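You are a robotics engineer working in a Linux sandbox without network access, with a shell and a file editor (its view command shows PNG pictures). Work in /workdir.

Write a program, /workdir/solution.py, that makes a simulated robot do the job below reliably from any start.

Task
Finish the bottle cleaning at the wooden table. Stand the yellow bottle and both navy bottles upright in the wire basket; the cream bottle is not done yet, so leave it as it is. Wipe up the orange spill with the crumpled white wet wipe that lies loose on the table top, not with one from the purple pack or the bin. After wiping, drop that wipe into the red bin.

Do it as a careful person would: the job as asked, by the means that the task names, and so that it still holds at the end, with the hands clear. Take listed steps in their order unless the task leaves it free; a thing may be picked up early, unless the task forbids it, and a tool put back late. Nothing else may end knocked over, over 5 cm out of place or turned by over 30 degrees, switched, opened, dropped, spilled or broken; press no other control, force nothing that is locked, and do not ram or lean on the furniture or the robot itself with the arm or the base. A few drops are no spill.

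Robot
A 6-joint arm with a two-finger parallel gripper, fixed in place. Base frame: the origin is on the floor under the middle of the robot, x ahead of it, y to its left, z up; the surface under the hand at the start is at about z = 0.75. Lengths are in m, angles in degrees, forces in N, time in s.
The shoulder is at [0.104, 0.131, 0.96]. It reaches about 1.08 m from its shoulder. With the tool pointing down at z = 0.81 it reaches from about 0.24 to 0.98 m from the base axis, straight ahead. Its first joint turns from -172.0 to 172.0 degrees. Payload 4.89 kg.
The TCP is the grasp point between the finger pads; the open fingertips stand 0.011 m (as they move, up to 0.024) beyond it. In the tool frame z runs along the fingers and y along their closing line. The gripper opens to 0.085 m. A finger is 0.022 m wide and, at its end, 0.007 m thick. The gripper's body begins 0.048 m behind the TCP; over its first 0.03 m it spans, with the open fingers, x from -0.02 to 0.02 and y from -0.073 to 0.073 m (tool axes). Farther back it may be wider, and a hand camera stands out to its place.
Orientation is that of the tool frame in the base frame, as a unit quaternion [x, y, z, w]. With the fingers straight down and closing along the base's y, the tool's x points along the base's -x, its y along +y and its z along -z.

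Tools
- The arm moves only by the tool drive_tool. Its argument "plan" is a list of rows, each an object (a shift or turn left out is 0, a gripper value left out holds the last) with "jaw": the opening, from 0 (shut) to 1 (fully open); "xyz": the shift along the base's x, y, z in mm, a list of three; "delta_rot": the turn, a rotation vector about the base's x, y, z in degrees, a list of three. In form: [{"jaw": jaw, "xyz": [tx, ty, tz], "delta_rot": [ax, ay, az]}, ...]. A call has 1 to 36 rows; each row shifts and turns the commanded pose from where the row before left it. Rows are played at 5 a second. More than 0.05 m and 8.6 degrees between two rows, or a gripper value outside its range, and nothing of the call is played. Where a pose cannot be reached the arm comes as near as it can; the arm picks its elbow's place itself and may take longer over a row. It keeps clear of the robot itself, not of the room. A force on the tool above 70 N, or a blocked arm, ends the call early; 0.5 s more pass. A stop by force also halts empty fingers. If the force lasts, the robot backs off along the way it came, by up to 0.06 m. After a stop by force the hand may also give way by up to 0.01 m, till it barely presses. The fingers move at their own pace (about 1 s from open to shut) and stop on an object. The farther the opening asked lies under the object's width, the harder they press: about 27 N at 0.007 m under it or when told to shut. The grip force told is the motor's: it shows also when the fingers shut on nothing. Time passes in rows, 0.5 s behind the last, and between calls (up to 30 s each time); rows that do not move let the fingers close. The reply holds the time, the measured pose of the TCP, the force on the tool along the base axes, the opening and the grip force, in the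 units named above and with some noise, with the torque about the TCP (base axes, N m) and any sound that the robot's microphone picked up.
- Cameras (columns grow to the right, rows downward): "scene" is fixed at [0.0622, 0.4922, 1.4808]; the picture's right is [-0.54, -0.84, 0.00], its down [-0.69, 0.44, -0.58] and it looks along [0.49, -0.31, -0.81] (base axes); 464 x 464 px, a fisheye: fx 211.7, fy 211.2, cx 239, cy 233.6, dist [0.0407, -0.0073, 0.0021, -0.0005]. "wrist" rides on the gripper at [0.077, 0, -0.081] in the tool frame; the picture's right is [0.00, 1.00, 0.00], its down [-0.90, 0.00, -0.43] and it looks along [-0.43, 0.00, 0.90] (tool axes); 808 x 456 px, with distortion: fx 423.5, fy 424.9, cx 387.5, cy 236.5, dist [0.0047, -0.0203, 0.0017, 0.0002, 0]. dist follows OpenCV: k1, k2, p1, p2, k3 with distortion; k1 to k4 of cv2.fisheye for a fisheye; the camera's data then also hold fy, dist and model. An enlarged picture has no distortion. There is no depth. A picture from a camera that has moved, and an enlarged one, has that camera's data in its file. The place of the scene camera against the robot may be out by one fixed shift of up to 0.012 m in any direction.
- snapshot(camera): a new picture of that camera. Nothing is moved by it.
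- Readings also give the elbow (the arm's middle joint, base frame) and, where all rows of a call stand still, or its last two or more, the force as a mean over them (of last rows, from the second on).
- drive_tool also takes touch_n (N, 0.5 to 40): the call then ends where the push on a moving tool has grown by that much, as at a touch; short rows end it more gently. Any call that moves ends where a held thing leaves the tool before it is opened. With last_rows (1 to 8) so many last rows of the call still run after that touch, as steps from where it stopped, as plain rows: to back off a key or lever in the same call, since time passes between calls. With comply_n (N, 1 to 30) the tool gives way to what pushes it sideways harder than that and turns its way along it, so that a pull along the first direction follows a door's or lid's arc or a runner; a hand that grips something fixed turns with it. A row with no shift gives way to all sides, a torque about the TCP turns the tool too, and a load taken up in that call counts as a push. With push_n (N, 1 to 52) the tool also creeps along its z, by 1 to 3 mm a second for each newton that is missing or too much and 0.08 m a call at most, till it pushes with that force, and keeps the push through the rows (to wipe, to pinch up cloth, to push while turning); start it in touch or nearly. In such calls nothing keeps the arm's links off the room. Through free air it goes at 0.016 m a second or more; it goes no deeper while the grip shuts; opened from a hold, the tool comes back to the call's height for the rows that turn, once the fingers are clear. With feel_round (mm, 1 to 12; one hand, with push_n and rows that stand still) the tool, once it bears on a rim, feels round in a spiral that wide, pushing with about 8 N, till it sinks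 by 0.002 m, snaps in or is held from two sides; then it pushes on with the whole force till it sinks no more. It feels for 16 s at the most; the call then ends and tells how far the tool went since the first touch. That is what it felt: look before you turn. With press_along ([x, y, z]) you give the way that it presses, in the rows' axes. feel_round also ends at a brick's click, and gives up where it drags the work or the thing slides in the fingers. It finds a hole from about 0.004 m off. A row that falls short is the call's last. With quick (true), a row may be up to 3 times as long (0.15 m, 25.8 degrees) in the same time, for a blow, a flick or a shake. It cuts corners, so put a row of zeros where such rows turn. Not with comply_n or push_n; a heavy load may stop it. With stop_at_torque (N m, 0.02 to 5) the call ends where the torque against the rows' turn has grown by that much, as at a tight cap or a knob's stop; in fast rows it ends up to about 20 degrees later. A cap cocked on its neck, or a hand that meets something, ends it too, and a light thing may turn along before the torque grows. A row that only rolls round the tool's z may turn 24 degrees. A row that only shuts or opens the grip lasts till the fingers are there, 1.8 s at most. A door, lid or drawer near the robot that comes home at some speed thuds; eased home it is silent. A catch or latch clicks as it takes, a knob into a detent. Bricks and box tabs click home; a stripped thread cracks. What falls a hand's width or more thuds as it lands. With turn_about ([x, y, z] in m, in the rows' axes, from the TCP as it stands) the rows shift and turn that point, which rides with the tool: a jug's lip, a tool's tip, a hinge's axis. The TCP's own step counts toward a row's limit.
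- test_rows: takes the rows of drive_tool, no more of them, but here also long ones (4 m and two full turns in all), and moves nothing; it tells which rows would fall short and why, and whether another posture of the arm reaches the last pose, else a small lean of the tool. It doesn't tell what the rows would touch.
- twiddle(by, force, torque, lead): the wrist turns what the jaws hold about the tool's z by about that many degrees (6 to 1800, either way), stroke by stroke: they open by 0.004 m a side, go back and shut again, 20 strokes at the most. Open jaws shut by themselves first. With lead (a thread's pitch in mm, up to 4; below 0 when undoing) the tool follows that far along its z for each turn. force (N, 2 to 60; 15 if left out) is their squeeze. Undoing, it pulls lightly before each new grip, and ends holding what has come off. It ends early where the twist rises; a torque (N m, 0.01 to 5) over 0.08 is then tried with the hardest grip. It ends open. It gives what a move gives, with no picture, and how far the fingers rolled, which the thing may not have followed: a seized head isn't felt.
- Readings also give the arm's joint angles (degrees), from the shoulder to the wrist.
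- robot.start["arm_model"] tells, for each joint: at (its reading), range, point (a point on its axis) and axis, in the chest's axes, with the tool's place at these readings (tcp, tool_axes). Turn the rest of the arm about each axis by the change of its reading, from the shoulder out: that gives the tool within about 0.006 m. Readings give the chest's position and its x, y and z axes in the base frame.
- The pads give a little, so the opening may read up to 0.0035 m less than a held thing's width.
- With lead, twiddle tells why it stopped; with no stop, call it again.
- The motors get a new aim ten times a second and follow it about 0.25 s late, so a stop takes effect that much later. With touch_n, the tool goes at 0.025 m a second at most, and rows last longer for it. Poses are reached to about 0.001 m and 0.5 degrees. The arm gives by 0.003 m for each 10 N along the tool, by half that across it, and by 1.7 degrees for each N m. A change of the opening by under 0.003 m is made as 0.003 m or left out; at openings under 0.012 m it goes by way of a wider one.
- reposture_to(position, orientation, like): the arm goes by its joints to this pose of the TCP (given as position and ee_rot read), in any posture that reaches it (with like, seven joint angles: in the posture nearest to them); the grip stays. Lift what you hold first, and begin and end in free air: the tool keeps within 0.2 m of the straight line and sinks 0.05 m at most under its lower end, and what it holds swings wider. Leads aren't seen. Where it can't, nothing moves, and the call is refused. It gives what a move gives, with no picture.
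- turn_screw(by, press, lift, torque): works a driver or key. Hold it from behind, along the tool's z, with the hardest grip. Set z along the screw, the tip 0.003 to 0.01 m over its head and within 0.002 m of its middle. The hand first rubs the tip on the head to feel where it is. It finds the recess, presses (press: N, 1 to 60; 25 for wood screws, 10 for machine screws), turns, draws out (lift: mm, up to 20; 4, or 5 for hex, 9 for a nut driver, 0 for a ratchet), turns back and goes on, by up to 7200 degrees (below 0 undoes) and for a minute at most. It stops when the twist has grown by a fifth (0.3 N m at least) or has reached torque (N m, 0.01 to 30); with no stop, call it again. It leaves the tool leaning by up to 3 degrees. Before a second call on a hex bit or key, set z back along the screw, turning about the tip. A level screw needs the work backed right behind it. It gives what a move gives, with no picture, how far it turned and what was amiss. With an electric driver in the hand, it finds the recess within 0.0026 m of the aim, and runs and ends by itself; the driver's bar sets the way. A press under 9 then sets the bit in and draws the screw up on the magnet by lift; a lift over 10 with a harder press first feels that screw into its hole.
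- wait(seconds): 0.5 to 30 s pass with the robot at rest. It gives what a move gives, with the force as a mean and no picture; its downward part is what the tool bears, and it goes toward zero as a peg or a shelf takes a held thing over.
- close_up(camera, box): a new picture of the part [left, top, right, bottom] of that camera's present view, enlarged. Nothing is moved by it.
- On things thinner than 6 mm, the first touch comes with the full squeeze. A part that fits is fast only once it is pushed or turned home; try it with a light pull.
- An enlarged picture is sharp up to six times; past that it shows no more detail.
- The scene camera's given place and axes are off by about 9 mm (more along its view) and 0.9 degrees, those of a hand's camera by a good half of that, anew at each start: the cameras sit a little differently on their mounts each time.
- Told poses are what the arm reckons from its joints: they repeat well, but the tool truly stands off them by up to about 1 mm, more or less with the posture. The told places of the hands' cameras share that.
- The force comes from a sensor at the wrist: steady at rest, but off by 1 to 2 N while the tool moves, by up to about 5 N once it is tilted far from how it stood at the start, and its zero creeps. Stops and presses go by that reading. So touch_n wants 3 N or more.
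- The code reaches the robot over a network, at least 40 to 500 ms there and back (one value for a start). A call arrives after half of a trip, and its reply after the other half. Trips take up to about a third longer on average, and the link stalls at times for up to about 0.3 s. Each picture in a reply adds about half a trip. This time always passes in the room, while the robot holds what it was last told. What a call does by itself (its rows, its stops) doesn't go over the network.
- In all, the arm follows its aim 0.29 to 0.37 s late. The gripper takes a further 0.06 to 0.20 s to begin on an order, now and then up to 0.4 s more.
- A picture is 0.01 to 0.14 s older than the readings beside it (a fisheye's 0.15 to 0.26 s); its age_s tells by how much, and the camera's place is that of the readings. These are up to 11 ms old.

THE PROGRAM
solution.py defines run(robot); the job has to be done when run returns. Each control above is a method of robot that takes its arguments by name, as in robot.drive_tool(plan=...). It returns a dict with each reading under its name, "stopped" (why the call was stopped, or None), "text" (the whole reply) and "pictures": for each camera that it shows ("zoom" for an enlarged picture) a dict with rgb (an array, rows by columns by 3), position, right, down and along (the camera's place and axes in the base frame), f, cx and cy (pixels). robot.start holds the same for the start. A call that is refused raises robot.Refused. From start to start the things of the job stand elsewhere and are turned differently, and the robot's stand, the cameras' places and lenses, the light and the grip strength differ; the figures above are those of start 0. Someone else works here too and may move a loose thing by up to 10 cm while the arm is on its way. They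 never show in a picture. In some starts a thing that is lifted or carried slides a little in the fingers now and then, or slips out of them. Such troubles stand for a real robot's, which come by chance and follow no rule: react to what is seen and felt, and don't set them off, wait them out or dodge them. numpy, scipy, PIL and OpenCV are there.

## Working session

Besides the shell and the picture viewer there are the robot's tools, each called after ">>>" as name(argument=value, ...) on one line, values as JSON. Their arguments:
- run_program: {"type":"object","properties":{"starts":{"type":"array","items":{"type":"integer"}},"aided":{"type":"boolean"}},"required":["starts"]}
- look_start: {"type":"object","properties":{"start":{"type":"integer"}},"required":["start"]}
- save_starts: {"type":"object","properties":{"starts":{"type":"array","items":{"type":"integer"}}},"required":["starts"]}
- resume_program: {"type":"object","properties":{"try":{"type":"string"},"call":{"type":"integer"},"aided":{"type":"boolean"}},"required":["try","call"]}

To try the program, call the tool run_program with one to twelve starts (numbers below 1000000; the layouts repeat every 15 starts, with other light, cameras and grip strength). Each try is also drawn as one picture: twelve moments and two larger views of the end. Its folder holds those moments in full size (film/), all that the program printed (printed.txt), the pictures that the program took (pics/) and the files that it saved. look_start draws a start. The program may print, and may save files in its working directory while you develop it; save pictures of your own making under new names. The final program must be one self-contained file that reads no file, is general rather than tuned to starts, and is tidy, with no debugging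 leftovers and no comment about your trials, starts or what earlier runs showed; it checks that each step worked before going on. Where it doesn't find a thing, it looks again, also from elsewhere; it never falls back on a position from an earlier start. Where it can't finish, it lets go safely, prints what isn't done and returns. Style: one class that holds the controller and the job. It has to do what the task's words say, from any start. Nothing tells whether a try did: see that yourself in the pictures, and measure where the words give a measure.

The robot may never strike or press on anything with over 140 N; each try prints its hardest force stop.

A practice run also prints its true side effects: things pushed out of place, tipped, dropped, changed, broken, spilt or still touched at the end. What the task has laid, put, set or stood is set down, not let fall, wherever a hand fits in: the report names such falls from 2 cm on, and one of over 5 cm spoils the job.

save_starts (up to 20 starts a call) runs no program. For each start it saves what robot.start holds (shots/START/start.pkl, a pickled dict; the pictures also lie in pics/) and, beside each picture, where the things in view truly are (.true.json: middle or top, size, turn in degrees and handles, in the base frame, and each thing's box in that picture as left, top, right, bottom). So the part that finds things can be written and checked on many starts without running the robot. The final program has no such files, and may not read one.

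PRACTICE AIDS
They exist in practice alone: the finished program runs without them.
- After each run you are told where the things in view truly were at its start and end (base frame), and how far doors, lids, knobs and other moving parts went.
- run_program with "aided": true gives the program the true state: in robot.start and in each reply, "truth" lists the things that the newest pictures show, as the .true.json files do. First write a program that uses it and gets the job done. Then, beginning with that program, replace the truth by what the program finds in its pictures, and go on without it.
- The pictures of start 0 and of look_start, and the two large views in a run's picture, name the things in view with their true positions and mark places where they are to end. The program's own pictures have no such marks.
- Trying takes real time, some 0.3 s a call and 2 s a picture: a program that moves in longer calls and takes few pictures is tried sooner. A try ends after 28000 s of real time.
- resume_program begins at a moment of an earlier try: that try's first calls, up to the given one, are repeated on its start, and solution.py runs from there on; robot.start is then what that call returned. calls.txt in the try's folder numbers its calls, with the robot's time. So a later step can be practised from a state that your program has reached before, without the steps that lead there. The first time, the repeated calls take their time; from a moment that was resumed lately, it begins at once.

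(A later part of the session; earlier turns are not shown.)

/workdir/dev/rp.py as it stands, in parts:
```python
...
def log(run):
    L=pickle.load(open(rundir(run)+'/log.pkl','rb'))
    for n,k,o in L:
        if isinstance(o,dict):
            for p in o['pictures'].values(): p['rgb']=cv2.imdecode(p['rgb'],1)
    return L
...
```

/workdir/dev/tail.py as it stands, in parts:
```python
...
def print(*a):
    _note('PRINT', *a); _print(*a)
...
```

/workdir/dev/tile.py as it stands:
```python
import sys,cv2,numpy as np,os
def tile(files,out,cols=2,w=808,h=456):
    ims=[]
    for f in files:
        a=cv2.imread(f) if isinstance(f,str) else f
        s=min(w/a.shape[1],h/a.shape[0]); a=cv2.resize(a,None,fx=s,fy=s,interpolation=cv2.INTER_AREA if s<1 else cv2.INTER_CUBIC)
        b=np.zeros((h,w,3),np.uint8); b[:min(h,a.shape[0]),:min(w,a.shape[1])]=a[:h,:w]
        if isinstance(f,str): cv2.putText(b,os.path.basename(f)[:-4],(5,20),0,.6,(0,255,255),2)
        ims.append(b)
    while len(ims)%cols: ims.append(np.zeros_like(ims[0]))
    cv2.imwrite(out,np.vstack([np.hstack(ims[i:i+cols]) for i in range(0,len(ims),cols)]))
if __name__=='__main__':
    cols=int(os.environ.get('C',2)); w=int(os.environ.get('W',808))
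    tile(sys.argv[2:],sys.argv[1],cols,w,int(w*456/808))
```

```bash
cd /workdir; cat > dev/n.sh <<'E'
#!/bin/sh
# n.sh RUN WIDTH [regex]
sed 's/array//g; s/np.float64//g; s/  */ /g; s/\[ /[/g; s/the force on the tool changed[ by]* None/touch/; s/cream [^,]*, //' /workdir/runs/$1/notes.txt | grep -E "${3:-.}" | cut -c1-${2:-220}
E
for s in 57 58; do echo == $s; sh dev/n.sh 018_start$s 300 '^[^ ]|measure' | grep -v -E 'choose_grasp|take_view|pick_bottle'; done
```

```text
== 57
plan 3 3
[13 20s] find_things (True, 6, ['navy [0.932 -0.222 0.836] yaw98 tilt0', 'navy [0.83 -0.129 0.836] yaw-22 tilt0', 'yellow [0.897 0.149 0.83 ] yaw2 tilt0', '([0.452, -0.422, 74.25 ]), ([0.442, 0.129]), ([0.722, -0.285, 0.762]), ([0.648, -0.135, 0.75 ]))
 measure navy [0.829 -0.129 0.836] yaw-27 tilt0 0.97
 measure navy [0.83 -0.129 0.836] yaw-27 tilt0 0.96
call 29 t 68.2 row 21: touch [0.4508, -0.509, 0.9209] [-0.2, 0.3, 0.1]
[31 72s] set_down (([0.451, -0.509, 0.98 , -120.411, 0.256]), 'navy [0.45 -0.509 0.836] yaw-30 tilt0')
 measure yellow [0.899 0.149 0.83 ] yaw7 tilt0 1.0
 measure yellow [0.898 0.149 0.83 ] yaw7 tilt0 0.99
call 50 t 114.8 row 21: touch [0.4882, -0.3751, 0.897] [0.2, 0.4, 0.0]
[52 119s] set_down (([0.488, -0.375, 0.983, -0.114, -0.114]), 'yellow [0.488 -0.375 0.83 ] yaw0 tilt0')
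 measure navy [0.932 -0.222 0.836] yaw-82 tilt0 0.98
 measure navy [0.932 -0.222 0.836] yaw-81 tilt0 0.96
call 70 t 158.2 thud [0.4244, -0.4806, 1.1023] [-0.5, -0.1, 0.0]
LET FALL
PRINT Trouble: what the hand held has slipped out.
[92 199s] find_things (True, 9, [''navy [0.427 -0.488 0.834] yaw35 tilt34', 'yellow [0.49 -0.372 0.83 ] yaw2 tilt0', 'navy [0.45 -0.512 0.836] yaw-26 tilt0'], ([0.452, -0.422, 74.25 ]), ([0.443, 0.128]), ([0.723, -0.284, 0.762]), ([0.648, -0.135, 0.75 ]))
 measure navy [0.412 -0.471 0.839] yaw56 tilt15 0.92
 measure navy [0.411 -0.471 0.839] yaw57 tilt15 0.9
call 108 t 241.3 row 22: touch [0.3942, -0.4645, 0.9189] [0.0, 0.4, 0.5]
[110 245s] set_down (([0.395, -0.464, 0.981, -210.057, -9.723]), 'navy [0.395 -0.465 0.836] yaw60 tilt0')
 measure yellow [0.491 -0.372 0.83 ] yaw-3 tilt0 0.99
 measure navy [0.451 -0.51 0.836] yaw-32 tilt0 0.96
 measure navy [0.395 -0.464 0.836] yaw63 tilt0 0.9
call 126 t 279.1 row 19: touch [0.7331, -0.2775, 0.7662] [0.2, 0.7, 0.8]
[129 285s] take_wipe (([0.733, -0.277, 0.868, -139.29 , -0.147]), 0.0027)
call 132 t 295.7 row 20: touch [0.6261, -0.1795, 0.7765] [0.2, 0.9, 1.5]
[136 319s] scrub (([0.672, -0.089, 1.032, -149.731, -0.06 ]), 0.0027)
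LET WIPE FALL [0.64 -0.35 1.026 -15.506 -20.206]
find_residue None
PRINT Trouble: the bin is not where it was.
[162 362s] find_things (False, 9, [''navy [0.449 -0.513 0.836] yaw-28 tilt0', 'navy [0.392 -0.466 0.836] yaw60 tilt0'], ([0.452, -0.422, 74.25 ]), ([0.442, 0.128]), ([0.723, -0.284, 0.762]), ([0.648, -0.135, 0.75 ]))
[166 375s] find_things (True, 11, [''navy [0.449 -0.513 0.836] yaw-28 tilt0', 'navy [0.392 -0.466 0.836] yaw63 tilt0', 'yellow [0.488 -0.375 0.83 ] yaw-2 tilt0'], ([0.452, -0.422, 74.25 ]), ([0.442, 0.128]), ([0.723, -0.284, 0.762]), ([0.648, -0.135, 0.75 ]))
find_hollow (([0.448, 0.142, 0.992]), 140)
PRINT Trouble: the wipe is not between the fingers.
[189 423s] find_things (False, 9, [''navy [0.45 -0.512 0.836] yaw-23 tilt0', 'navy [0.394 -0.464 0.836] yaw62 tilt0', 'yellow [0.489 -0.372 0.83 ] yaw2 tilt0'], ([0.452, -0.422, 74.25 ]), ([0.441, 0.128]), None, ([0.648, -0.135, 0.75 ]))
[193 434s] find_things (False, 11, [''navy [0.45 -0.513 0.836] yaw-23 tilt0', 'navy [0.394 -0.464 0.836] yaw63 tilt0', 'yellow [0.49 -0.372 0.83 ] yaw-2 tilt0'], ([0.452, -0.423, 74.25 ]), ([0.441, 0.128]), None, ([0.648, -0.135, 0.75 ]))
[197 446s] find_things (False, 13, [''navy [0.45 -0.513 0.836] yaw-23 tilt0', 'navy [0.394 -0.465 0.836] yaw63 tilt0', 'yellow [0.49 -0.372 0.83 ] yaw-2 tilt0'], ([0.452, -0.423, 74.25 ]), ([0.442, 0.129]), None, ([0.648, -0.135, 0.75 ]))
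[201 460s] find_things (False, 15, [''navy [0.45 -0.513 0.836] yaw-23 tilt0', 'navy [0.394 -0.465 0.836] yaw63 tilt0', 'yellow [0.49 -0.372 0.83 ] yaw-2 tilt0'], ([0.452, -0.423, 74.25 ]), ([0.441, 0.128]), None, ([0.648, -0.135, 0.75 ]))
changed_area 1.2
PRINT Trouble: the wipe does not show in the bin.
[222 502s] find_things (False, 9, [''navy [0.451 -0.512 0.836] yaw-26 tilt0', 'navy [0.393 -0.464 0.836] yaw59 tilt0', 'yellow [0.49 -0.373 0.83 ] yaw2 tilt0'], ([0.452, -0.422, 74.25 ]), ([0.442, 0.128]), None, ([0.648, -0.135, 0.75 ]))
[226 513s] find_things (False, 11, [''navy [0.45 -0.512 0.836] yaw-24 tilt0', 'navy [0.393 -0.464 0.836] yaw59 tilt0', 'yellow [0.491 -0.373 0.83 ] yaw-1 tilt0'], ([0.452, -0.423, 74.25 ]), ([0.442, 0.128]), None, ([0.648, -0.135, 0.75 ]))
[230 524s] find_things (False, 13, [''navy [0.45 -0.512 0.836] yaw-25 tilt0', 'navy [0.393 -0.465 0.836] yaw61 tilt0', 'yellow [0.49 -0.373 0.83 ] yaw0 tilt0'], ([0.452, -0.422, 74.25 ]), ([0.442, 0.129]), None, ([0.648, -0.135, 0.75 ]))
[234 539s] find_things (False, 15, [''navy [0.45 -0.512 0.836] yaw-25 tilt0', 'navy [0.393 -0.465 0.836] yaw61 tilt0', 'yellow [0.49 -0.373 0.83 ] yaw0 tilt0'], ([0.452, -0.422, 74.25 ]), ([0.44 , 0.127]), None, ([0.648, -0.135, 0.75 ]))
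changed_area 7.8
PRINT Trouble: the wipe does not show in the bin.
[255 580s] find_things (False, 9, [''navy [0.451 -0.512 0.836] yaw-25 tilt0', 'navy [0.394 -0.465 0.836] yaw62 tilt0', 'yellow [0.49 -0.372 0.83 ] yaw0 tilt0'], ([0.452, -0.422, 74.25 ]), ([0.442, 0.128]), None, ([0.648, -0.135, 0.75 ]))
[259 592s] find_things (False, 11, [''navy [0.451 -0.512 0.836] yaw-27 tilt0', 'navy [0.394 -0.465 0.836] yaw62 tilt0', 'yellow [0.491 -0.373 0.83 ] yaw-2 tilt0'], ([0.452, -0.423, 74.25 ]), ([0.442, 0.128]), None, ([0.648, -0.135, 0.75 ]))
[263 603s] find_things (False, 13, [''navy [0.451 -0.512 0.836] yaw-27 tilt0', 'navy [0.394 -0.465 0.836] yaw62 tilt0', 'yellow [0.491 -0.373 0.83 ] yaw-1 tilt0'], ([0.452, -0.423, 74.062]), ([0.443, 0.129]), None, ([0.648, -0.135, 0.75 ]))
[267 617s] find_things (False, 15, [''navy [0.451 -0.512 0.836] yaw-27 tilt0', 'navy [0.394 -0.465 0.836] yaw62 tilt0', 'yellow [0.491 -0.373 0.83 ] yaw-1 tilt0'], ([0.452, -0.423, 74.062]), ([0.441, 0.127]), None, ([0.648, -0.135, 0.75 ]))
changed_area 3.0
PRINT Trouble: the wipe does not show in the bin.
[288 659s] find_things (False, 9, [''navy [0.451 -0.512 0.836] yaw-27 tilt0', 'navy [0.394 -0.464 0.836] yaw61 tilt0', 'yellow [0.49 -0.372 0.83 ] yaw1 tilt0'], ([0.452, -0.423, 74.25 ]), ([0.441, 0.128]), None, ([0.648, -0.135, 0.75 ]))
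[292 670s] find_things (False, 11, [''navy [0.451 -0.512 0.836] yaw-23 tilt0', 'navy [0.394 -0.464 0.836] yaw61 tilt0', 'yellow [0.49 -0.372 0.83 ] yaw-2 tilt0'], ([0.452, -0.423, 74.25 ]), ([0.441, 0.128]), None, ([0.648, -0.135, 0.75 ]))
[296 682s] find_things (False, 13, [''navy [0.451 -0.512 0.836] yaw-25 tilt0', 'navy [0.394 -0.465 0.836] yaw63 tilt0', 'yellow [0.491 -0.373 0.83 ] yaw-2 tilt0'], ([0.452, -0.422, 74.25 ]), ([0.442, 0.128]), None, ([0.648, -0.135, 0.75 ]))
[300 697s] find_things (False, 15, [''navy [0.451 -0.512 0.836] yaw-25 tilt0', 'navy [0.394 -0.465 0.836] yaw63 tilt0', 'yellow [0.491 -0.373 0.83 ] yaw-2 tilt0'], ([0.452, -0.422, 74.25 ]), ([0.441, 0.127]), None, ([0.648, -0.135, 0.75 ]))
 measure navy [0.451 -0.51 0.836] yaw-30 tilt0 0.98
 measure navy [0.395 -0.465 0.836] yaw60 tilt0 0.9
 measure yellow [0.491 -0.373 0.83 ] yaw-2 tilt0 0.99
PRINT Not done: binning the wipe.
== 58
plan 2 1
[13 26s] find_things (True, 6, ['navy [0.895 -0.217 0.836] yaw-5 tilt0', 'navy [0.873 -0.468 0.836] yaw-42 tilt0', 'yellow [1.009 -0.092 0.83 ] yaw112 tilt0', '([0.323, -0.489, 77.25 ]), ([0.434, 0.078]), ([0.674, -0.34 , 0.762]), ([0.6 , -0.188, 0.75 ]))
 measure navy [0.896 -0.218 0.836] yaw-4 tilt0 0.97
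 measure navy [0.897 -0.218 0.836] yaw-3 tilt0 0.97
call 31 t 83.2 row 21: touch [0.363, -0.4115, 0.9204] [-0.1, 0.3, 0.4]
[33 88s] set_down (([0.363, -0.411, 0.981, -74.725, -0.091]), 'navy [0.362 -0.411 0.836] yaw-5 tilt0')
 measure navy [0.871 -0.465 0.836] yaw-38 tilt0 0.94
 measure navy [0.871 -0.464 0.836] yaw-38 tilt0 0.95
call 54 t 143.8 thud [0.3539, -0.5584, 1.1029] [-0.5, 1.0, 0.3]
LET FALL
PRINT Trouble: what the hand held has slipped out.
[76 192s] find_things (True, 9, ['yellow [1.009 -0.093 0.83 ] yaw112 tilt0', ''navy [0.363 -0.385 0.836] yaw-60 tilt0', 'navy [0.32 -0.498 0.772] yaw-8 tilt92'], ([0.324, -0.488, 77.25 ]), ([0.433, 0.078]), ([0.675, -0.339, 0.762]), ([0.6 , -0.188, 0.75 ]))
 measure navy [0.321 -0.499 0.772] yaw-8 tilt91 0.98
 measure navy [0.32 -0.499 0.772] yaw-8 tilt91 0.98
call 92 t 248.0 row 22: touch [0.5458, -0.3142, 0.8014] [0.2, -1.6, 6.8]
[94 254s] set_down (([0.546, -0.314, 1.007, 44.759, -81.086]), 'navy [0.54 -0.32 0.836] yaw137 tilt0')
 measure navy [0.541 -0.318 0.836] yaw-43 tilt0 0.96
 measure navy [0.541 -0.318 0.836] yaw-42 tilt0 0.97
call 111 t 297.2 row 21: touch [0.2839, -0.5648, 0.921] [-0.2, 0.8, 0.2]
[113 301s] set_down (([0.284, -0.565, 0.981, -120.098, -0.015]), 'navy [0.284 -0.565 0.836] yaw-30 tilt0')
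 measure yellow [1.01 -0.092 0.83 ] yaw-70 tilt0 0.99
 measure yellow [1.01 -0.092 0.83 ] yaw-70 tilt0 0.99
call 128 t 344.1 row 24: touch [0.6911, -0.0228, 0.8899] [-1.9, 1.4, 1.3]
[130 349s] set_down (([0.691, -0.023, 0.983, 120.017, -29.855]), 'yellow [0.7 -0.04 0.83] yaw-84 tilt0')
 measure yellow [0.697 -0.045 0.83 ] yaw-71 tilt0 1.0
 measure yellow [0.697 -0.045 0.83 ] yaw-71 tilt0 1.0
call 149 t 398.1 row 22: touch [0.3515, -0.4658, 0.8964] [-0.6, 0.7, -0.1]
[151 403s] set_down (([0.351, -0.466, 0.982, -75.047, -0.482]), 'yellow [0.352 -0.466 0.83 ] yaw-75 tilt0')
call 153 t 406.1 thud [0.3239, -0.3467, 1.0913] [-1.2, 1.1, 0.5]
PRINT Trouble: a yellow bottle is not where it was.
[173 447s] find_things (True, 9, [''navy [0.364 -0.385 0.836] yaw-63 tilt0', 'navy [0.285 -0.569 0.836] yaw-27 tilt0', 'yellow [0.315 -0.43 0.83 ] yaw92 tilt0'], ([0.324, -0.488, 77.25 ]), ([0.433, 0.078]), ([0.675, -0.339, 0.762]), ([0.6 , -0.188, 0.75 ]))
 measure yellow [0.316 -0.43 0.83 ] yaw91 tilt0 0.87
 measure yellow [0.316 -0.43 0.83 ] yaw92 tilt0 0.89
call 190 t 498.8 row 24: touch [0.2933, -0.4231, 0.8912] [-1.0, 0.5, 0.1]
[192 503s] set_down (([0.293, -0.422, 0.982, 45.178, -0.08 ]), 'yellow [0.293 -0.424 0.83 ] yaw53 tilt0')
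 measure navy [0.364 -0.386 0.836] yaw114 tilt0 0.92
 measure navy [0.286 -0.568 0.836] yaw-36 tilt0 0.95
 measure yellow [0.294 -0.423 0.83 ] yaw47 tilt0 0.93
call 208 t 540.4 row 19: touch [0.684, -0.3345, 0.7672] [-0.1, 0.9, 0.4]
[211 551s] take_wipe (([0.684, -0.334, 0.869, -138.781, 0. ]), 0.0027)
LET WIPE FALL [0.631 -0.236 0.867 -90.007 -10.47 ]
PRINT Trouble: the wipe is not between the fingers.
[235 604s] find_things (True, 9, [''navy [0.364 -0.385 0.836] yaw-63 tilt0', 'navy [0.284 -0.57 0.836] yaw-30 tilt0', 'yellow [0.293 -0.424 0.83 ] yaw52 tilt0'], ([0.324, -0.488, 77.062]), ([0.433, 0.078]), ([0.633, -0.266, 0.762]), ([0.6 , -0.188, 0.75 ]))
call 244 t 631.5 row 19: touch [0.6337, -0.2678, 0.7674] [-0.7, 0.5, 0.6]
[247 639s] take_wipe (([0.634, -0.268, 0.869, 103.074, 0.179]), 0.0019)
call 250 t 650.1 row 19: touch [0.5638, -0.1601, 0.7783] [-0.8, 0.9, 0.9]
[254 675s] scrub (([0.635, -0.229, 1.031, 104.762, 10.304]), 0.0019)
find_residue None
find_hollow (([0.433, 0.065, 0.992]), 0)
changed_area 41.5
[267 707s] bin_wipe [([0.437, 0.081, 0.76], 0.786)]
 measure navy [0.364 -0.386 0.836] yaw111 tilt0 0.92
 measure navy [0.286 -0.568 0.836] yaw-37 tilt0 0.95
 measure yellow [0.295 -0.422 0.83 ] yaw47 tilt0 0.92
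PRINT The job is done.
```

```bash
cd /workdir; sed -i "s/s\/cream \[^,\]\*, \/\//s\/'cream [^']*',\\\\? \\\\?\/\/; s\/\\\\], (\\\\[.*\/]\//" dev/n.sh; cat dev/n.sh; for s in 56 59; do echo == $s; sh dev/n.sh 018_start$s 200 | grep -v -E 'take_view|pick_bottle|False, 1[135]|measure.*tilt0 (0.9|1)' | head -75; done
```

```text
#!/bin/sh
# n.sh RUN WIDTH [regex]
sed 's/array//g; s/np.float64//g; s/  */ /g; s/\[ /[/g; s/the force on the tool changed[ by]* None/touch/; s/'cream [^']*',\? \?//; s/\], (\[.*/]/' /workdir/runs/$1/notes.txt | grep -E "${3:-.}" | cut -c1-${2:-220}
== 56
== 59dev/n.sh: line 3: unexpected EOF while looking for matching `''
dev/n.sh: line 3: unexpected EOF while looking for matching `''
```

```bash
cd /workdir/dev; python3 - <<'E'
from rp import *
L=log('018_start58')
for c in list(range(120,131))+list(range(139,155)):
    n,k,o=L[c];print(c,n,o.get('t'),o.get('position'),o.get('opening'),o.get('finger_force'),o.get('force'),k.get('plan',[{}])[0].get('jaw'),[(t['centre'],t['yaw'],t['tilt']) for t in o.get('truth',[]) if t['name']=='yellow bottle'])
E
grep -E "choose_grasp|pick_bottle|take_view" ../runs/018_start58/notes.txt | sed -n 9,14p | cut -c1-200; python3 rp.py 018_start58 138 147 152 154
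```

```text
120 drive_tool 318.5 [0.8607, -0.1274, 1.0216] 0.0684 0.0 [-0.5, 1.2, -0.9] None [([1.011, -0.093, 0.827], -69.0, 0)]
121 drive_tool 323.3 [0.9711, -0.0523, 0.9501] 0.0684 0.1 [-2.6, 1.2, 0.8] None [([1.011, -0.093, 0.827], -69.0, 0)]
122 snapshot None None None None None None [([1.011, -0.093, 0.827], -69.0, 0)]
123 drive_tool 326.2 [0.9793, -0.0608, 0.9324] 0.0684 0.0 [-2.3, 1.4, 0.8] None [([1.011, -0.093, 0.827], -69.0, 0)]
124 drive_tool 329.2 [0.9963, -0.0778, 0.8905] 0.0684 0.1 [-2.5, 1.1, 0.8] None [([1.011, -0.093, 0.827], -69.0, 0)]
125 drive_tool 331.6 [0.9963, -0.0777, 0.8904] 0.03 40.4 [-2.5, 1.5, 1.5] 0.0 [([1.011, -0.096, 0.828], -51.0, 2)]
126 drive_tool 333.9 [0.9962, -0.0776, 0.9247] 0.03 40.5 [-2.8, 1.7, 0.1] None [([1.011, -0.096, 0.862], -51.0, 2)]
127 drive_tool 338.5 [0.6909, -0.0231, 0.9404] 0.03 40.7 [-2.4, 1.1, 0.4] None [([0.7, -0.045, 0.878], -66.0, 2)]
128 drive_tool 344.1 [0.6911, -0.0228, 0.8899] 0.0296 40.2 [-1.9, 1.4, 1.3] None [([0.7, -0.045, 0.828], -65.0, 3)]
129 drive_tool 346.1 [0.6911, -0.0228, 0.89] 0.0517 0.0 [-1.9, 1.5, 0.8] 0.6070588235294118 [([0.697, -0.046, 0.827], -65.0, 0)]
130 drive_tool 348.7 [0.691, -0.0226, 0.9829] 0.0517 0.1 [-2.4, 1.1, 0.9] None [([0.697, -0.046, 0.827], -65.0, 0)]
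139 snapshot None None None None None None [([0.697, -0.046, 0.827], -65.0, 0)]
140 drive_tool 370.4 [0.6961, -0.0441, 0.9336] 0.0604 0.0 [-1.2, 0.8, 0.0] None [([0.697, -0.046, 0.827], -65.0, 0)]
141 drive_tool 373.3 [0.6962, -0.0449, 0.8912] 0.0604 0.0 [-0.3, 0.5, -0.3] None [([0.697, -0.046, 0.827], -65.0, 0)]
142 drive_tool 375.5 [0.6961, -0.0448, 0.8915] 0.0308 40.7 [-0.7, 0.6, 0.0] 0.0 [([0.697, -0.047, 0.827], -67.0, 0)]
143 drive_tool 377.7 [0.6965, -0.0452, 0.9261] 0.0308 40.3 [-0.2, 0.5, -0.7] None [([0.697, -0.047, 0.862], -67.0, 0)]
144 drive_tool 383.1 [0.5384, -0.3959, 0.9359] 0.0308 40.9 [-0.6, 0.8, -0.7] None [([0.538, -0.398, 0.872], -72.0, 0)]
145 drive_tool 386.1 [0.538, -0.3948, 1.0867] 0.0308 40.9 [-0.6, 0.8, -0.7] None [([0.539, -0.397, 1.022], -72.0, 0)]
146 drive_tool 389.3 [0.3509, -0.4645, 1.0865] 0.0308 40.8 [0.1, 0.7, -0.7] None [([0.351, -0.467, 1.022], -72.0, 0)]
147 snapshot None None None None None None [([0.352, -0.466, 1.022], -72.0, 0)]
148 drive_tool 392.8 [0.3512, -0.4654, 0.9415] 0.0308 40.9 [-0.6, 1.0, -0.2] None [([0.352, -0.467, 0.877], -72.0, 0)]
149 drive_tool 398.1 [0.3515, -0.4658, 0.8964] 0.0308 40.6 [-0.6, 0.7, -0.1] None [([0.352, -0.468, 0.832], -72.0, 0)]
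150 drive_tool 400.1 [0.3515, -0.4658, 0.8964] 0.0536 0.0 [-0.7, 1.0, -0.3] 0.6211764705882352 [([0.342, -0.47, 0.836], -72.0, 1)]
151 drive_tool 402.7 [0.3512, -0.4655, 0.9818] 0.0536 0.2 [-0.5, 1.1, -1.1] None [([0.341, -0.47, 0.921], -73.0, 1)]
152 snapshot None None None None None None [([0.341, -0.47, 0.921], -73.0, 1)]
153 drive_tool 406.1 [0.3239, -0.3467, 1.0913] 0.0536 0.1 [-1.2, 1.1, 0.5] None [([0.314, -0.429, 0.832], -87.0, 1)]
154 snapshot None None None None None None [([0.314, -0.429, 0.832], -87.0, 1)]
[99 264s] choose_grasp (array([   0.541,   -0.318,    0.916, -132.5  ,    0.   ]), 0.035, -0.025, True)
[106 281s] pick_bottle (array([   0.541,   -0.317,    0.95 , -132.203,   -0.105]), 0.0369)
[109 289s] take_view ('held', 'navy [ 0.285 -0.564  1.032] yaw-31 tilt0', 'lean -0.1', 'rim', np.float64(0.0), ([0.284, -0.565, 1.03], -30.0, 0))
[118 313s] choose_grasp (array([  0.996,  -0.078,   0.89 , 134.   , -30.   ]), 0.038, 0.0139, False)
[126 334s] pick_bottle (array([  0.996,  -0.078,   0.925, 134.339, -29.888]), 0.03)
[135 358s] choose_grasp (array([  0.697,  -0.045,   0.891, -70.833,   0.   ]), 0.029, -0.025, True)
[147, 152, 154]
```

View /workdir/dev/a.png

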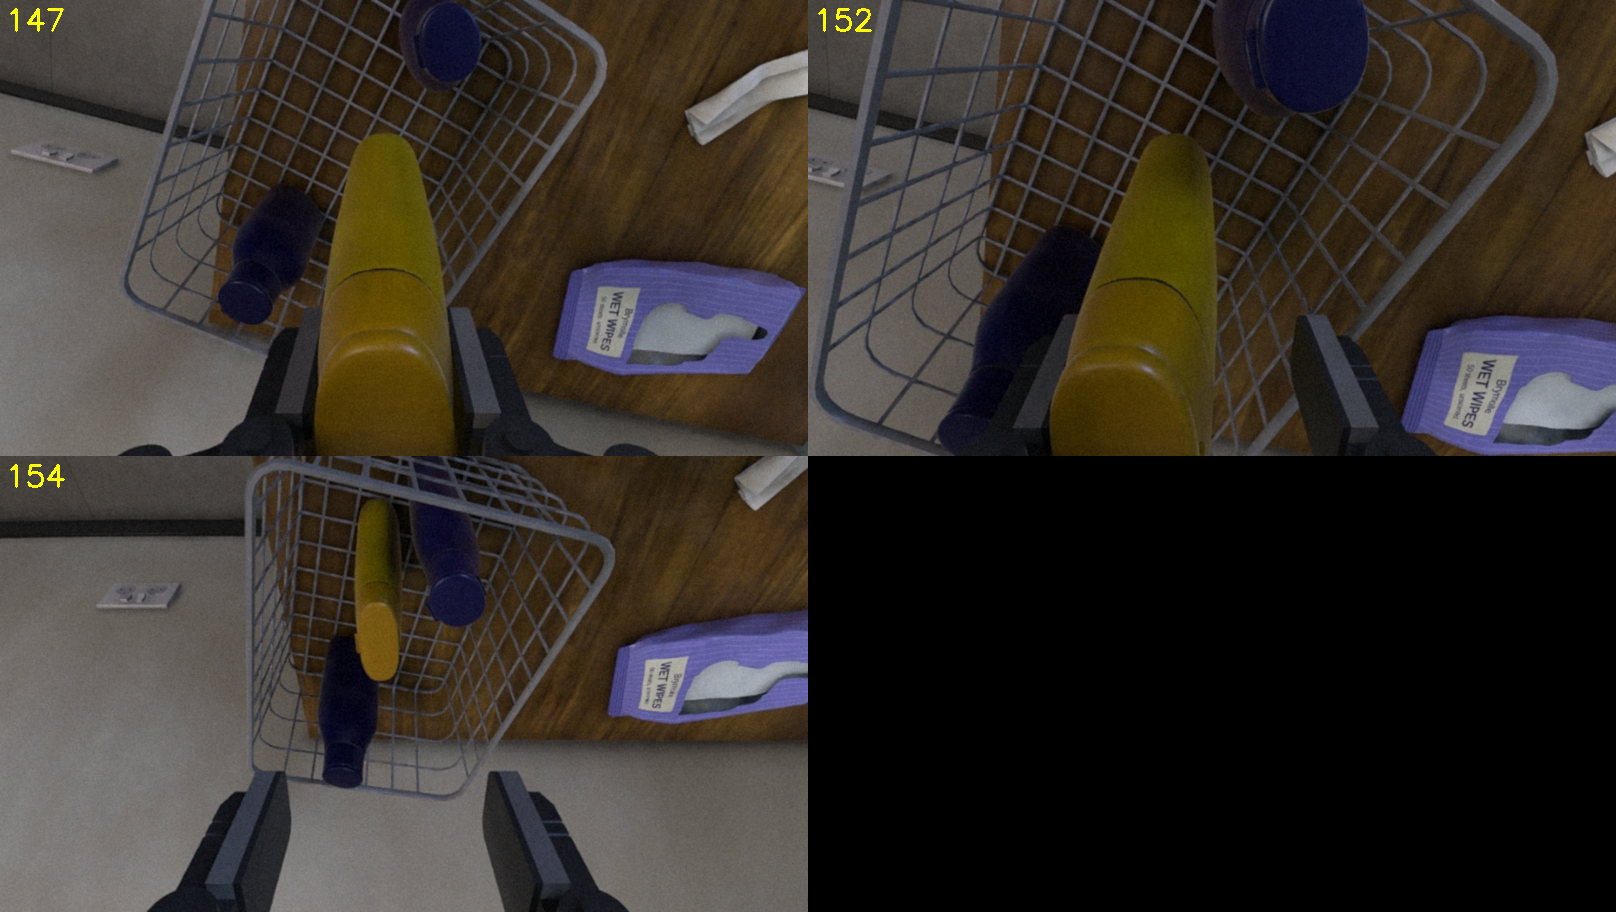

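```bash
cd /workdir; cat > dev/n.py <<'E'
import sys,re
run,w=sys.argv[1],int(sys.argv[2]);skip=sys.argv[3] if len(sys.argv)>3 else '^$'
for l in open(f'/workdir/runs/{run}/notes.txt'):
    l=re.sub(r'array|np.float64|find_|tilt0|\(|\)|\'','',l.rstrip());l=re.sub(r' +',' ',l).replace('[ ','[').replace(' ]',']')
    l=re.sub(r'the force on the tool changed[ by]* None','touch',l);l=re.sub(r'cream \[[^\]]*\] yaw-?\d+ ?,? ?','',l)
    if not re.search(skip,l): print(l[:w])
E
rm dev/n.sh; for s in 56 59; do echo == $s; python3 dev/n.py 018_start$s 170 'take_view|pick_bottle|False, 1[135]|measure.*yaw-?[0-9]+ (0.9|1)' | head -62; done
```

```text
== 56
plan 3 5
[13 25s] things True, 6, [navy [0.943 -0.465 0.836] yaw95 , navy [1.029 -0.323 0.836] yaw-6 , yellow [0.814 -0.054 0.83] yaw55 , ], [0.385, -0.33 , 63.562], [0.529, 0.228
[17 44s] choose_grasp [0.814, -0.054, 0.891, 51.667, 0.], 0.029, -0.025, True
call 31 t 83.5 row 21: touch [0.3799, -0.3913, 0.8955] [0.0, -0.6, 0.6]
[33 88s] set_down [0.379, -0.391, 0.982, 45.134, -0.467], yellow [0.38 -0.391 0.83] yaw45 
[38 98s] choose_grasp [0.939, -0.464, 0.915, -174.167, -40.], 0.035, -0.021, True
call 49 t 130.6 row 5: the held thing left the tool; th None [0.8148, -0.3004, 0.9532] [0.1, -1.5, -1.6]
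PRINT Trouble: what the hand held has slipped out.
[70 176s] things True, 9, [navy [1.028 -0.323 0.836] yaw-7 , yellow [0.383 -0.391 0.83] yaw42 , navy [0.794 -0.347 0.772] yaw100 tilt90], [0.386, -0.33 , 63.], [0.529, 0.
 measure navy [0.795 -0.348 0.771] yaw100 tilt90 0.96
[74 190s] choose_grasp [0.782, -0.35 , 0.78 , 10.263, 25.], 0.061, -0.0133, False
 measure navy [0.796 -0.348 0.771] yaw100 tilt90 0.9
call 82 t 212.7 row 17: the held thing left the tool; t None [0.7274, -0.0654, 0.8751] [-1.0, -0.6, 0.9]
PRINT Trouble: what the hand held has slipped out.
[102 254s] things True, 9, [navy [1.03 -0.323 0.836] yaw-10 , yellow [0.383 -0.391 0.83] yaw43 , navy [0.674 -0.128 0.772] yaw105 tilt90], [0.386, -0.33 , 63.], [0.529, 0
 measure navy [0.675 -0.129 0.771] yaw105 tilt90 0.9
[106 268s] choose_grasp [0.662, -0.132, 0.78 , 14.746, 20.], 0.061, -0.02, False
 measure navy [0.674 -0.129 0.771] yaw105 tilt90 0.88
call 115 t 296.1 row 21: touch [0.7052, 0.0472, 0.8519] [-1.0, -0.9, 3.6]
[117 301s] set_down [0.705, 0.047, 0.987, 60.167, -69.571], navy [0.701 0.039 0.836] yaw146 
[122 310s] choose_grasp [0.702, 0.041, 0.916, -120. , 0.], 0.035, -0.025, True
call 135 t 347.0 row 21: touch [0.4051, -0.2464, 0.9216] [-0.5, -1.1, 1.2]
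[137 351s] set_down [0.405, -0.246, 0.98 , -119.899, -0.214], navy [0.405 -0.246 0.836] yaw-30 
[142 360s] choose_grasp [1.025, -0.32 , 0.914, 128.333, -50.], 0.033, -0.0144, True
call 157 t 407.3 thud [0.42, -0.2934, 1.1044] [0.1, -0.5, -0.6]
LET FALL
PRINT Trouble: what the hand held has slipped out.
[179 451s] things True, 9, [yellow [0.382 -0.391 0.83] yaw44 , navy [0.399 -0.245 0.836] yaw-37 , navy [0.458 -0.26 0.835] yaw180 tilt31], [0.386, -0.33 , 63.], [0.531, 0
[179 451s] way_out navy [0.458 -0.26 0.835] yaw180 tilt31, None
 measure navy [0.398 -0.245 0.836] yaw143 0.86
[183 469s] choose_grasp [0.398, -0.245, 0.916, 13.333, 0.], 0.033, -0.007, True
 measure navy [0.398 -0.245 0.836] yaw-33 0.89
call 194 t 502.3 row 24: touch [0.4992, -0.0808, 0.912] [0.2, -0.5, 1.7]
[196 507s] set_down [0.499, -0.081, 0.981, 14.591, -0.242], navy [0.499 -0.082 0.836] yaw-35 
[197 507s] way_out navy [0.458 -0.26 0.835] yaw180 tilt31, [-0.025, -0.043, 0.]
PRINT Trouble: the fingers did not meet the fallen bottle.
[223 570s] things True, 9, [yellow [0.383 -0.391 0.83] yaw43 , navy [0.419 -0.277 0.775] yaw-114 tilt89, navy [0.499 -0.08 0.836] yaw-32], [0.386, -0.33 , 63.], [0.529, 0
[223 570s] way_out navy [0.419 -0.277 0.775] yaw-114 tilt89, [-0.022, -0.013, 0.]
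call 228 t 590.1 row 19: touch [0.4199, -0.2778, 0.8182] [-0.1, -0.5, 2.0]
[230 596s] drag [0.397, -0.29 , 0.984, 30.018, -0.111],
 measure navy [0.399 -0.291 0.772] yaw-114 tilt89 0.92
[235 605s] choose_grasp [0.386, -0.285, 0.777, -204.075, 0.], 0.061, -0.0042, False
 measure navy [0.399 -0.29 0.773] yaw-114 tilt88 0.9
call 248 t 645.8 row 23: touch [0.5662, -0.4034, 0.7737] [-0.1, -0.5, 1.2]
[250 652s] set_down [0.566, -0.403, 0.976, -164.941, -1.72], navy [0.58 -0.4 0.771] yaw-75 tilt90
[255 662s] choose_grasp [0.499, -0.081, 0.916, -125. , 0.], 0.035, -0.025, True
call 267 t 695.6 row 21: touch [0.4037, -0.2446, 0.9214] [0.0, -0.4, 1.8]
[269 700s] set_down [0.404, -0.245, 0.981, -119.999, 0.], navy [0.404 -0.245 0.836] yaw-30 
 measure navy [0.579 -0.399 0.771] yaw-75 tilt90 0.9
[276 712s] choose_grasp [0.614, -0.39 , 0.779, 15.285, 10.], 0.061, 0.0, False
 measure navy [0.579 -0.399 0.771] yaw-75 tilt90 0.91
call 285 t 739.8 row 23: touch [0.5871, -0.3958, 0.801] [-2.6, -0.8, 1.5]
[287 746s] set_down [0.587, -0.396, 1.004, 30.107, -79.298], navy [0.58 -0.399 0.836] yaw-57 
[292 756s] choose_grasp [0.58 , -0.4 , 0.916, 28.333, 0.], 0.035, -0.025, True
call 304 t 788.9 row 20: touch [0.3211, -0.3602, 0.9205] [-0.2, -0.2, 1.6]
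[306 793s] set_down [0.321, -0.36 , 0.981, -14.932, -0.084], navy [0.322 -0.36 0.836] yaw-105 
call 322 t 830.6 row 20: touch [0.7309, -0.2847, 0.7669] [-0.2, -0.4, 2.0]
[325 838s] take_wipe [0.731, -0.285, 0.869, -140.994, 0.209], 0.0023
call 328 t 849.3 row 22: touch [0.6326, -0.1863, 0.7773] [-0.5, -0.9, 2.1]
[332 874s] scrub [0.678, -0.095, 1.033, -150.093, 0.162], 0.0023
residue None
hollow [0.529, 0.224, 0.992], 80
== 59
plan 3 2
[13 23s] things True, 6, [navy [0.937 -0.403 0.836] yaw-68 , navy [1.006 -0.22 0.836] yaw-11 , yellow [1.017 0.065 0.83] yaw33 , ], [0.391, -0.351, 76.5], [0.533, 0.194],
[17 44s] choose_grasp [1.016, 0.066, 0.891, -152.5 , -30.], 0.029, -0.022, True
call 32 t 86.7 row 20: touch [0.3554, -0.4006, 0.8952] [-1.1, 0.9, -0.1]
[34 91s] set_down [0.355, -0.4 , 0.983, -150.335, -30.238], yellow [0.357 -0.4 0.83] yaw29 
[39 102s] choose_grasp [0.933, -0.401, 0.915, -163.333, -30.], 0.035, -0.0219, True
call 55 t 147.2 row 21: touch [0.4304, -0.2775, 0.9204] [-0.9, 1.1, -0.6]
[57 152s] set_down [0.43 , -0.277, 0.982, -135.158, -30.365], navy [0.432 -0.275 0.836] yaw-35 
[62 160s] choose_grasp [1.003, -0.222, 0.915, -143.333, -40.], 0.033, -0.0168, True
call 77 t 202.1 thud [0.3479, -0.2838, 1.1043] [0.6, 0.2, 0.1]
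LET FALL
PRINT Trouble: what the hand held has slipped out.
[99 243s] things True, 9, [yellow [0.367 -0.414 0.83] yaw50 , navy [0.434 -0.276 0.836] yaw-40 , navy [0.325 -0.377 0.774] yaw161 tilt88], [0.391, -0.351, 76.5], [0.533, 
[99 243s] way_out navy [0.325 -0.377 0.774] yaw161 tilt88, None
[103 258s] choose_grasp [0.368, -0.412, 0.891, 50. , 0.], 0.029, -0.025, True
call 115 t 292.2 row 25: touch [0.5799, -0.4, 0.8862] [-0.2, 0.1, 1.0]
[117 296s] set_down [0.58 , -0.4 , 0.981, 45.028, 0.212], yellow [0.58 -0.4 0.83] yaw45 
[118 296s] way_out navy [0.325 -0.377 0.774] yaw161 tilt88, [0.05, 0. , 0.]
call 123 t 311.5 row 18: touch [0.3315, -0.3833, 0.8192] [1.0, -0.5, 2.7]
[125 318s] drag [0.381, -0.383, 0.987, -45.064, -19.958],
PRINT Trouble: a navy bottle is not where it was.
[147 358s] things True, 9, [navy [0.435 -0.275 0.836] yaw-42 , yellow [0.58 -0.4 0.83] yaw47 , navy [0.325 -0.372 0.773] yaw162 tilt88], [0.391, -0.351, 76.312], [0.533, 
[147 358s] way_out navy [0.325 -0.372 0.773] yaw162 tilt88, [0.05, 0. , 0.]
call 152 t 379.7 row 18: touch [0.3318, -0.3776, 0.8184] [1.2, -0.2, 3.4]
[154 386s] drag [0.382, -0.377, 0.988, -45.261, -19.831],
PRINT Trouble: a navy bottle is not where it was.
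[176 426s] things True, 9, [navy [0.434 -0.275 0.836] yaw-40 , yellow [0.58 -0.399 0.83] yaw46 , navy [0.325 -0.37 0.773] yaw163 tilt89], [0.391, -0.351, 76.5], [0.532, 0
[176 426s] way_out navy [0.325 -0.37 0.773] yaw163 tilt89, [0.05, 0. , 0.]
call 181 t 446.0 row 18: touch [0.3336, -0.3687, 0.8187] [0.6, -0.8, 2.6]
[183 452s] drag [0.383, -0.368, 0.986, 15.327, -20.018],
 measure navy [0.326 -0.366 0.773] yaw164 tilt88 0.83
[187 459s] way_out navy [0.326 -0.366 0.773] yaw164 tilt88, [0.05, 0. , 0.]
call 192 t 473.1 row 18: touch [0.3325, -0.3725, 0.8192] [1.1, 0.2, 2.4]
[194 479s] drag [0.382, -0.372, 0.987, -44.848, -20.314],
 measure navy [0.327 -0.361 0.773] yaw168 tilt91 0.83
[198 486s] way_out navy [0.327 -0.361 0.773] yaw168 tilt91, [0.043, -0.025, 0.]
call 203 t 499.8 row 18: touch [0.3333, -0.3676, 0.819] [1.1, -0.4, 2.5]
[205 506s] drag [0.376, -0.393, 0.987, -45.191, -19.909],
 measure navy [0.327 -0.366 0.772] yaw166 tilt90 0.84
[209 513s] way_out navy [0.327 -0.366 0.772] yaw166 tilt90, [0.05, 0. , 0.]
call 214 t 526.4 row 17: touch [0.3331, -0.372, 0.8189] [1.3, -0.3, 2.7]
[216 532s] drag [0.383, -0.372, 0.986, -44.631, -20.145],
 measure navy [0.327 -0.361 0.774] yaw-14 tilt88 0.82
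[220 540s] way_out navy [0.327 -0.361 0.774] yaw-14 tilt88, [0.043, -0.025, 0.]
call 225 t 555.1 row 19: touch [0.3347, -0.3591, 0.819] [0.7, -0.8, 3.1]
[227 561s] drag [0.378, -0.384, 0.988, 15.322, -20.242],
 measure navy [0.326 -0.365 0.773] yaw-14 tilt89 0.82
PRINT Trouble: not all bottles stand in the basket.
[255 612s] things True, 9, [yellow [0.581 -0.399 0.83] yaw43 , navy [0.326 -0.364 0.773] yaw-14 tilt88, navy [0.434 -0.275 0.836] yaw-39], [0.391, -0.351, 76.312], [0.532
[255 612s] way_out navy [0.326 -0.364 0.773] yaw-14 tilt88, [0.05, 0. , 0.]
call 260 t 630.7 row 18: touch [0.3323, -0.3705, 0.8182] [0.9, -0.4, 2.4]
[262 637s] drag [0.382, -0.37 , 0.987, -44.893, -20.059],
 measure navy [0.325 -0.363 0.774] yaw-14 tilt88 0.82
[266 644s] way_out navy [0.325 -0.363 0.774] yaw-14 tilt88, [0.05, 0. , 0.]
call 271 t 657.5 row 18: touch [0.3309, -0.3692, 0.8194] [0.4, -0.2, 2.7]
[273 664s] drag [0.381, -0.368, 0.987, -44.898, -19.939],
 measure navy [0.325 -0.361 0.773] yaw-14 tilt93 0.83
[277 671s] way_out navy [0.325 -0.361 0.773] yaw-14 tilt93, [0.043, -0.025, 0.]
call 282 t 685.8 row 18: touch [0.3336, -0.3596, 0.8186] [0.4, -0.9, 2.8]
[284 692s] drag [0.376, -0.384, 0.987, 14.845, -19.993],
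 measure navy [0.322 -0.364 0.772] yaw167 tilt91 0.8
[288 699s] way_out navy [0.322 -0.364 0.772] yaw167 tilt91, [0.05, 0. , 0.]Exception ignored on flushing sys.stdout:
BrokenPipeError: [Errno 32] Broken pipe
```

```bash
cd /workdir; python3 dev/n.py 018_start59 170 'take_view|pick_bottle|False, 1[135]|measure|touch' > /tmp/o.txt; grep -n "" /tmp/o.txt | sed -n '62,120p' | cut -c1-175; cd dev; python3 - <<'E'
from rp import *
for run,rng in (('018_start59',range(121,126)),('018_start56',range(226,231))):
  L=log(run)
  for c in rng:
    n,k,o=L[c];print(c,n,o.get('t'),o.get('position'),o.get('force'),[(t['centre'],t['yaw'],t['tilt']) for t in o.get('truth',[]) if t['name']=='navy bottle' and t['tilt']>40])
E
python3 rp.py 018_start59 121 187 127 129
```

```text
62:[431 1035s] drag [0.375, -0.388, 0.987, -30.476, -19.579],
63:[435 1042s] way_out navy [0.324 -0.361 0.773] yaw-14 tilt88, [0.05, 0. , 0.]
64:[442 1063s] drag [0.381, -0.365, 0.987, -29.919, -20.288],
65:[446 1070s] way_out navy [0.327 -0.358 0.773] yaw167 tilt91, [0.043, -0.025, 0.]
66:[453 1092s] drag [0.378, -0.381, 0.987, 15.181, -19.767],
67:[457 1099s] way_out navy [0.325 -0.361 0.773] yaw167 tilt93, [0.05, 0. , 0.]
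68:[464 1119s] drag [0.38 , -0.367, 0.987, -44.869, -19.712],
69:PRINT Trouble: not all bottles stand in the basket.
70:[492 1170s] things True, 9, [yellow [0.581 -0.399 0.83] yaw47 , navy [0.324 -0.358 0.774] yaw165 tilt88, navy [0.434 -0.275 0.836] yaw-38], [0.391, -0.351, 76.312], [0.53
71:[492 1170s] way_out navy [0.324 -0.358 0.774] yaw165 tilt88, [0.069, -0.04 , 0.]
72:[499 1196s] drag [0.398, -0.401, 0.985, -30.124, -9.822],
73:[503 1203s] choose_grasp [0.388, -0.387, 0.78 , -106.216, -15.], 0.058, -0.0013, False
74:[517 1244s] set_down [0.507, -0.076, 1.035, -149.929, 72.948], navy [0.5 -0.081 0.836] yaw111 
75:[522 1253s] choose_grasp [0.579, -0.4 , 0.891, 45.833, 0.], 0.029, -0.025, True
76:PRINT Trouble: a navy bottle is not where it was.
77:[546 1298s] things True, 9, [navy [0.434 -0.275 0.836] yaw-43 , navy [0.506 -0.079 0.836] yaw-58 , yellow [0.581 -0.399 0.83] yaw48], [0.391, -0.351, 76.312], [0.533, 0.1
78:[550 1310s] choose_grasp [0.504, -0.079, 0.916, -147.5 , 0.], 0.035, -0.025, True
79:[565 1348s] set_down [0.394, -0.438, 0.981, -120.098, -0.157], navy [0.393 -0.438 0.836] yaw-30 
80:[570 1355s] choose_grasp [0.579, -0.399, 0.891, 45.833, 0.], 0.029, -0.025, True
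81:[585 1391s] set_down [0.356, -0.313, 0.982, 59.902, 0.512], yellow [0.355 -0.314 0.83] yaw60 
82:[604 1435s] take_wipe [0.733, -0.286, 0.869, -140.484, 0.], 0.0029
83:[611 1469s] scrub [0.702, -0.134, 1.032, -134.611, -0.317], 0.0029
84:LET WIPE FALL [0.47 -0.027 1.026 -135.076 -19.842]
85:residue None
86:hollow [0.534, 0.192, 0.992], 50
87:PRINT Trouble: the wipe is not between the fingers.
88:[640 1526s] things False, 9, [navy [0.435 -0.275 0.836] yaw-43 , navy [0.393 -0.441 0.836] yaw-27 , yellow [0.357 -0.313 0.83] yaw63], [0.391, -0.351, 76.5], [0.533, 0.19
89:changed_area 0.3
90:PRINT Trouble: the wipe does not show in the bin.
91:[673 1608s] things False, 9, [navy [0.435 -0.275 0.836] yaw-43 , navy [0.393 -0.441 0.836] yaw-25 , yellow [0.357 -0.313 0.83] yaw63], [0.391, -0.351, 76.5], [0.532, 0.19
92:changed_area 0.0
93:PRINT Trouble: the wipe does not show in the bin.
94:[706 1697s] things False, 9, [navy [0.393 -0.44 0.836] yaw-24 , yellow [0.357 -0.313 0.83] yaw63 , navy [0.435 -0.276 0.836] yaw-43], [0.391, -0.351, 76.312], [0.532, 0.1
95:changed_area 0.2
96:PRINT Trouble: the wipe does not show in the bin.
97:[739 1779s] things False, 9, [navy [0.393 -0.44 0.836] yaw-28 , yellow [0.357 -0.313 0.83] yaw63 , navy [0.435 -0.275 0.836] yaw-43], [0.391, -0.351, 76.5], [0.533, 0.195
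98:changed_area 0.1
99:PRINT Trouble: the wipe does not show in the bin.
100:[772 1864s] things False, 9, [navy [0.393 -0.44 0.836] yaw-27 , yellow [0.357 -0.314 0.83] yaw63 , navy [0.435 -0.275 0.836] yaw-42], [0.391, -0.351, 76.5], [0.533, 0.195
101:PRINT Not done: binning the wipe.
121 snapshot None None None [([0.325, -0.375, 0.775], 161.0, 90)]
122 drive_tool 307.1 [0.3313, -0.3829, 0.8562] [0.9, -0.5, 1.5] [([0.325, -0.375, 0.775], 161.0, 90)]
123 drive_tool 311.5 [0.3315, -0.3833, 0.8192] [1.0, -0.5, 2.7] [([0.325, -0.375, 0.775], 161.0, 90)]
124 drive_tool 314.3 [0.3811, -0.3825, 0.8141] [0.5, -0.2, 1.6] [([0.327, -0.37, 0.775], 163.0, 90)]
125 drive_tool 317.6 [0.381, -0.3827, 0.9873] [0.7, -0.2, 0.8] [([0.325, -0.37, 0.775], 163.0, 90)]
226 snapshot None None None [([0.42, -0.279, 0.775], -114.0, 90)]
227 drive_tool 585.4 [0.4188, -0.2771, 0.8588] [-0.1, -0.7, 0.9] [([0.42, -0.279, 0.775], -114.0, 90)]
228 drive_tool 590.1 [0.4199, -0.2778, 0.8182] [-0.1, -0.5, 2.0] [([0.42, -0.28, 0.775], -114.0, 90)]
229 drive_tool 592.3 [0.3981, -0.2898, 0.8177] [1.3, -0.8, 4.5] [([0.399, -0.291, 0.774], -114.0, 90)]
230 drive_tool 595.6 [0.3972, -0.2896, 0.9844] [-0.3, -0.4, 0.8] [([0.399, -0.291, 0.775], -114.0, 90)]
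[121, 187, 127]
```

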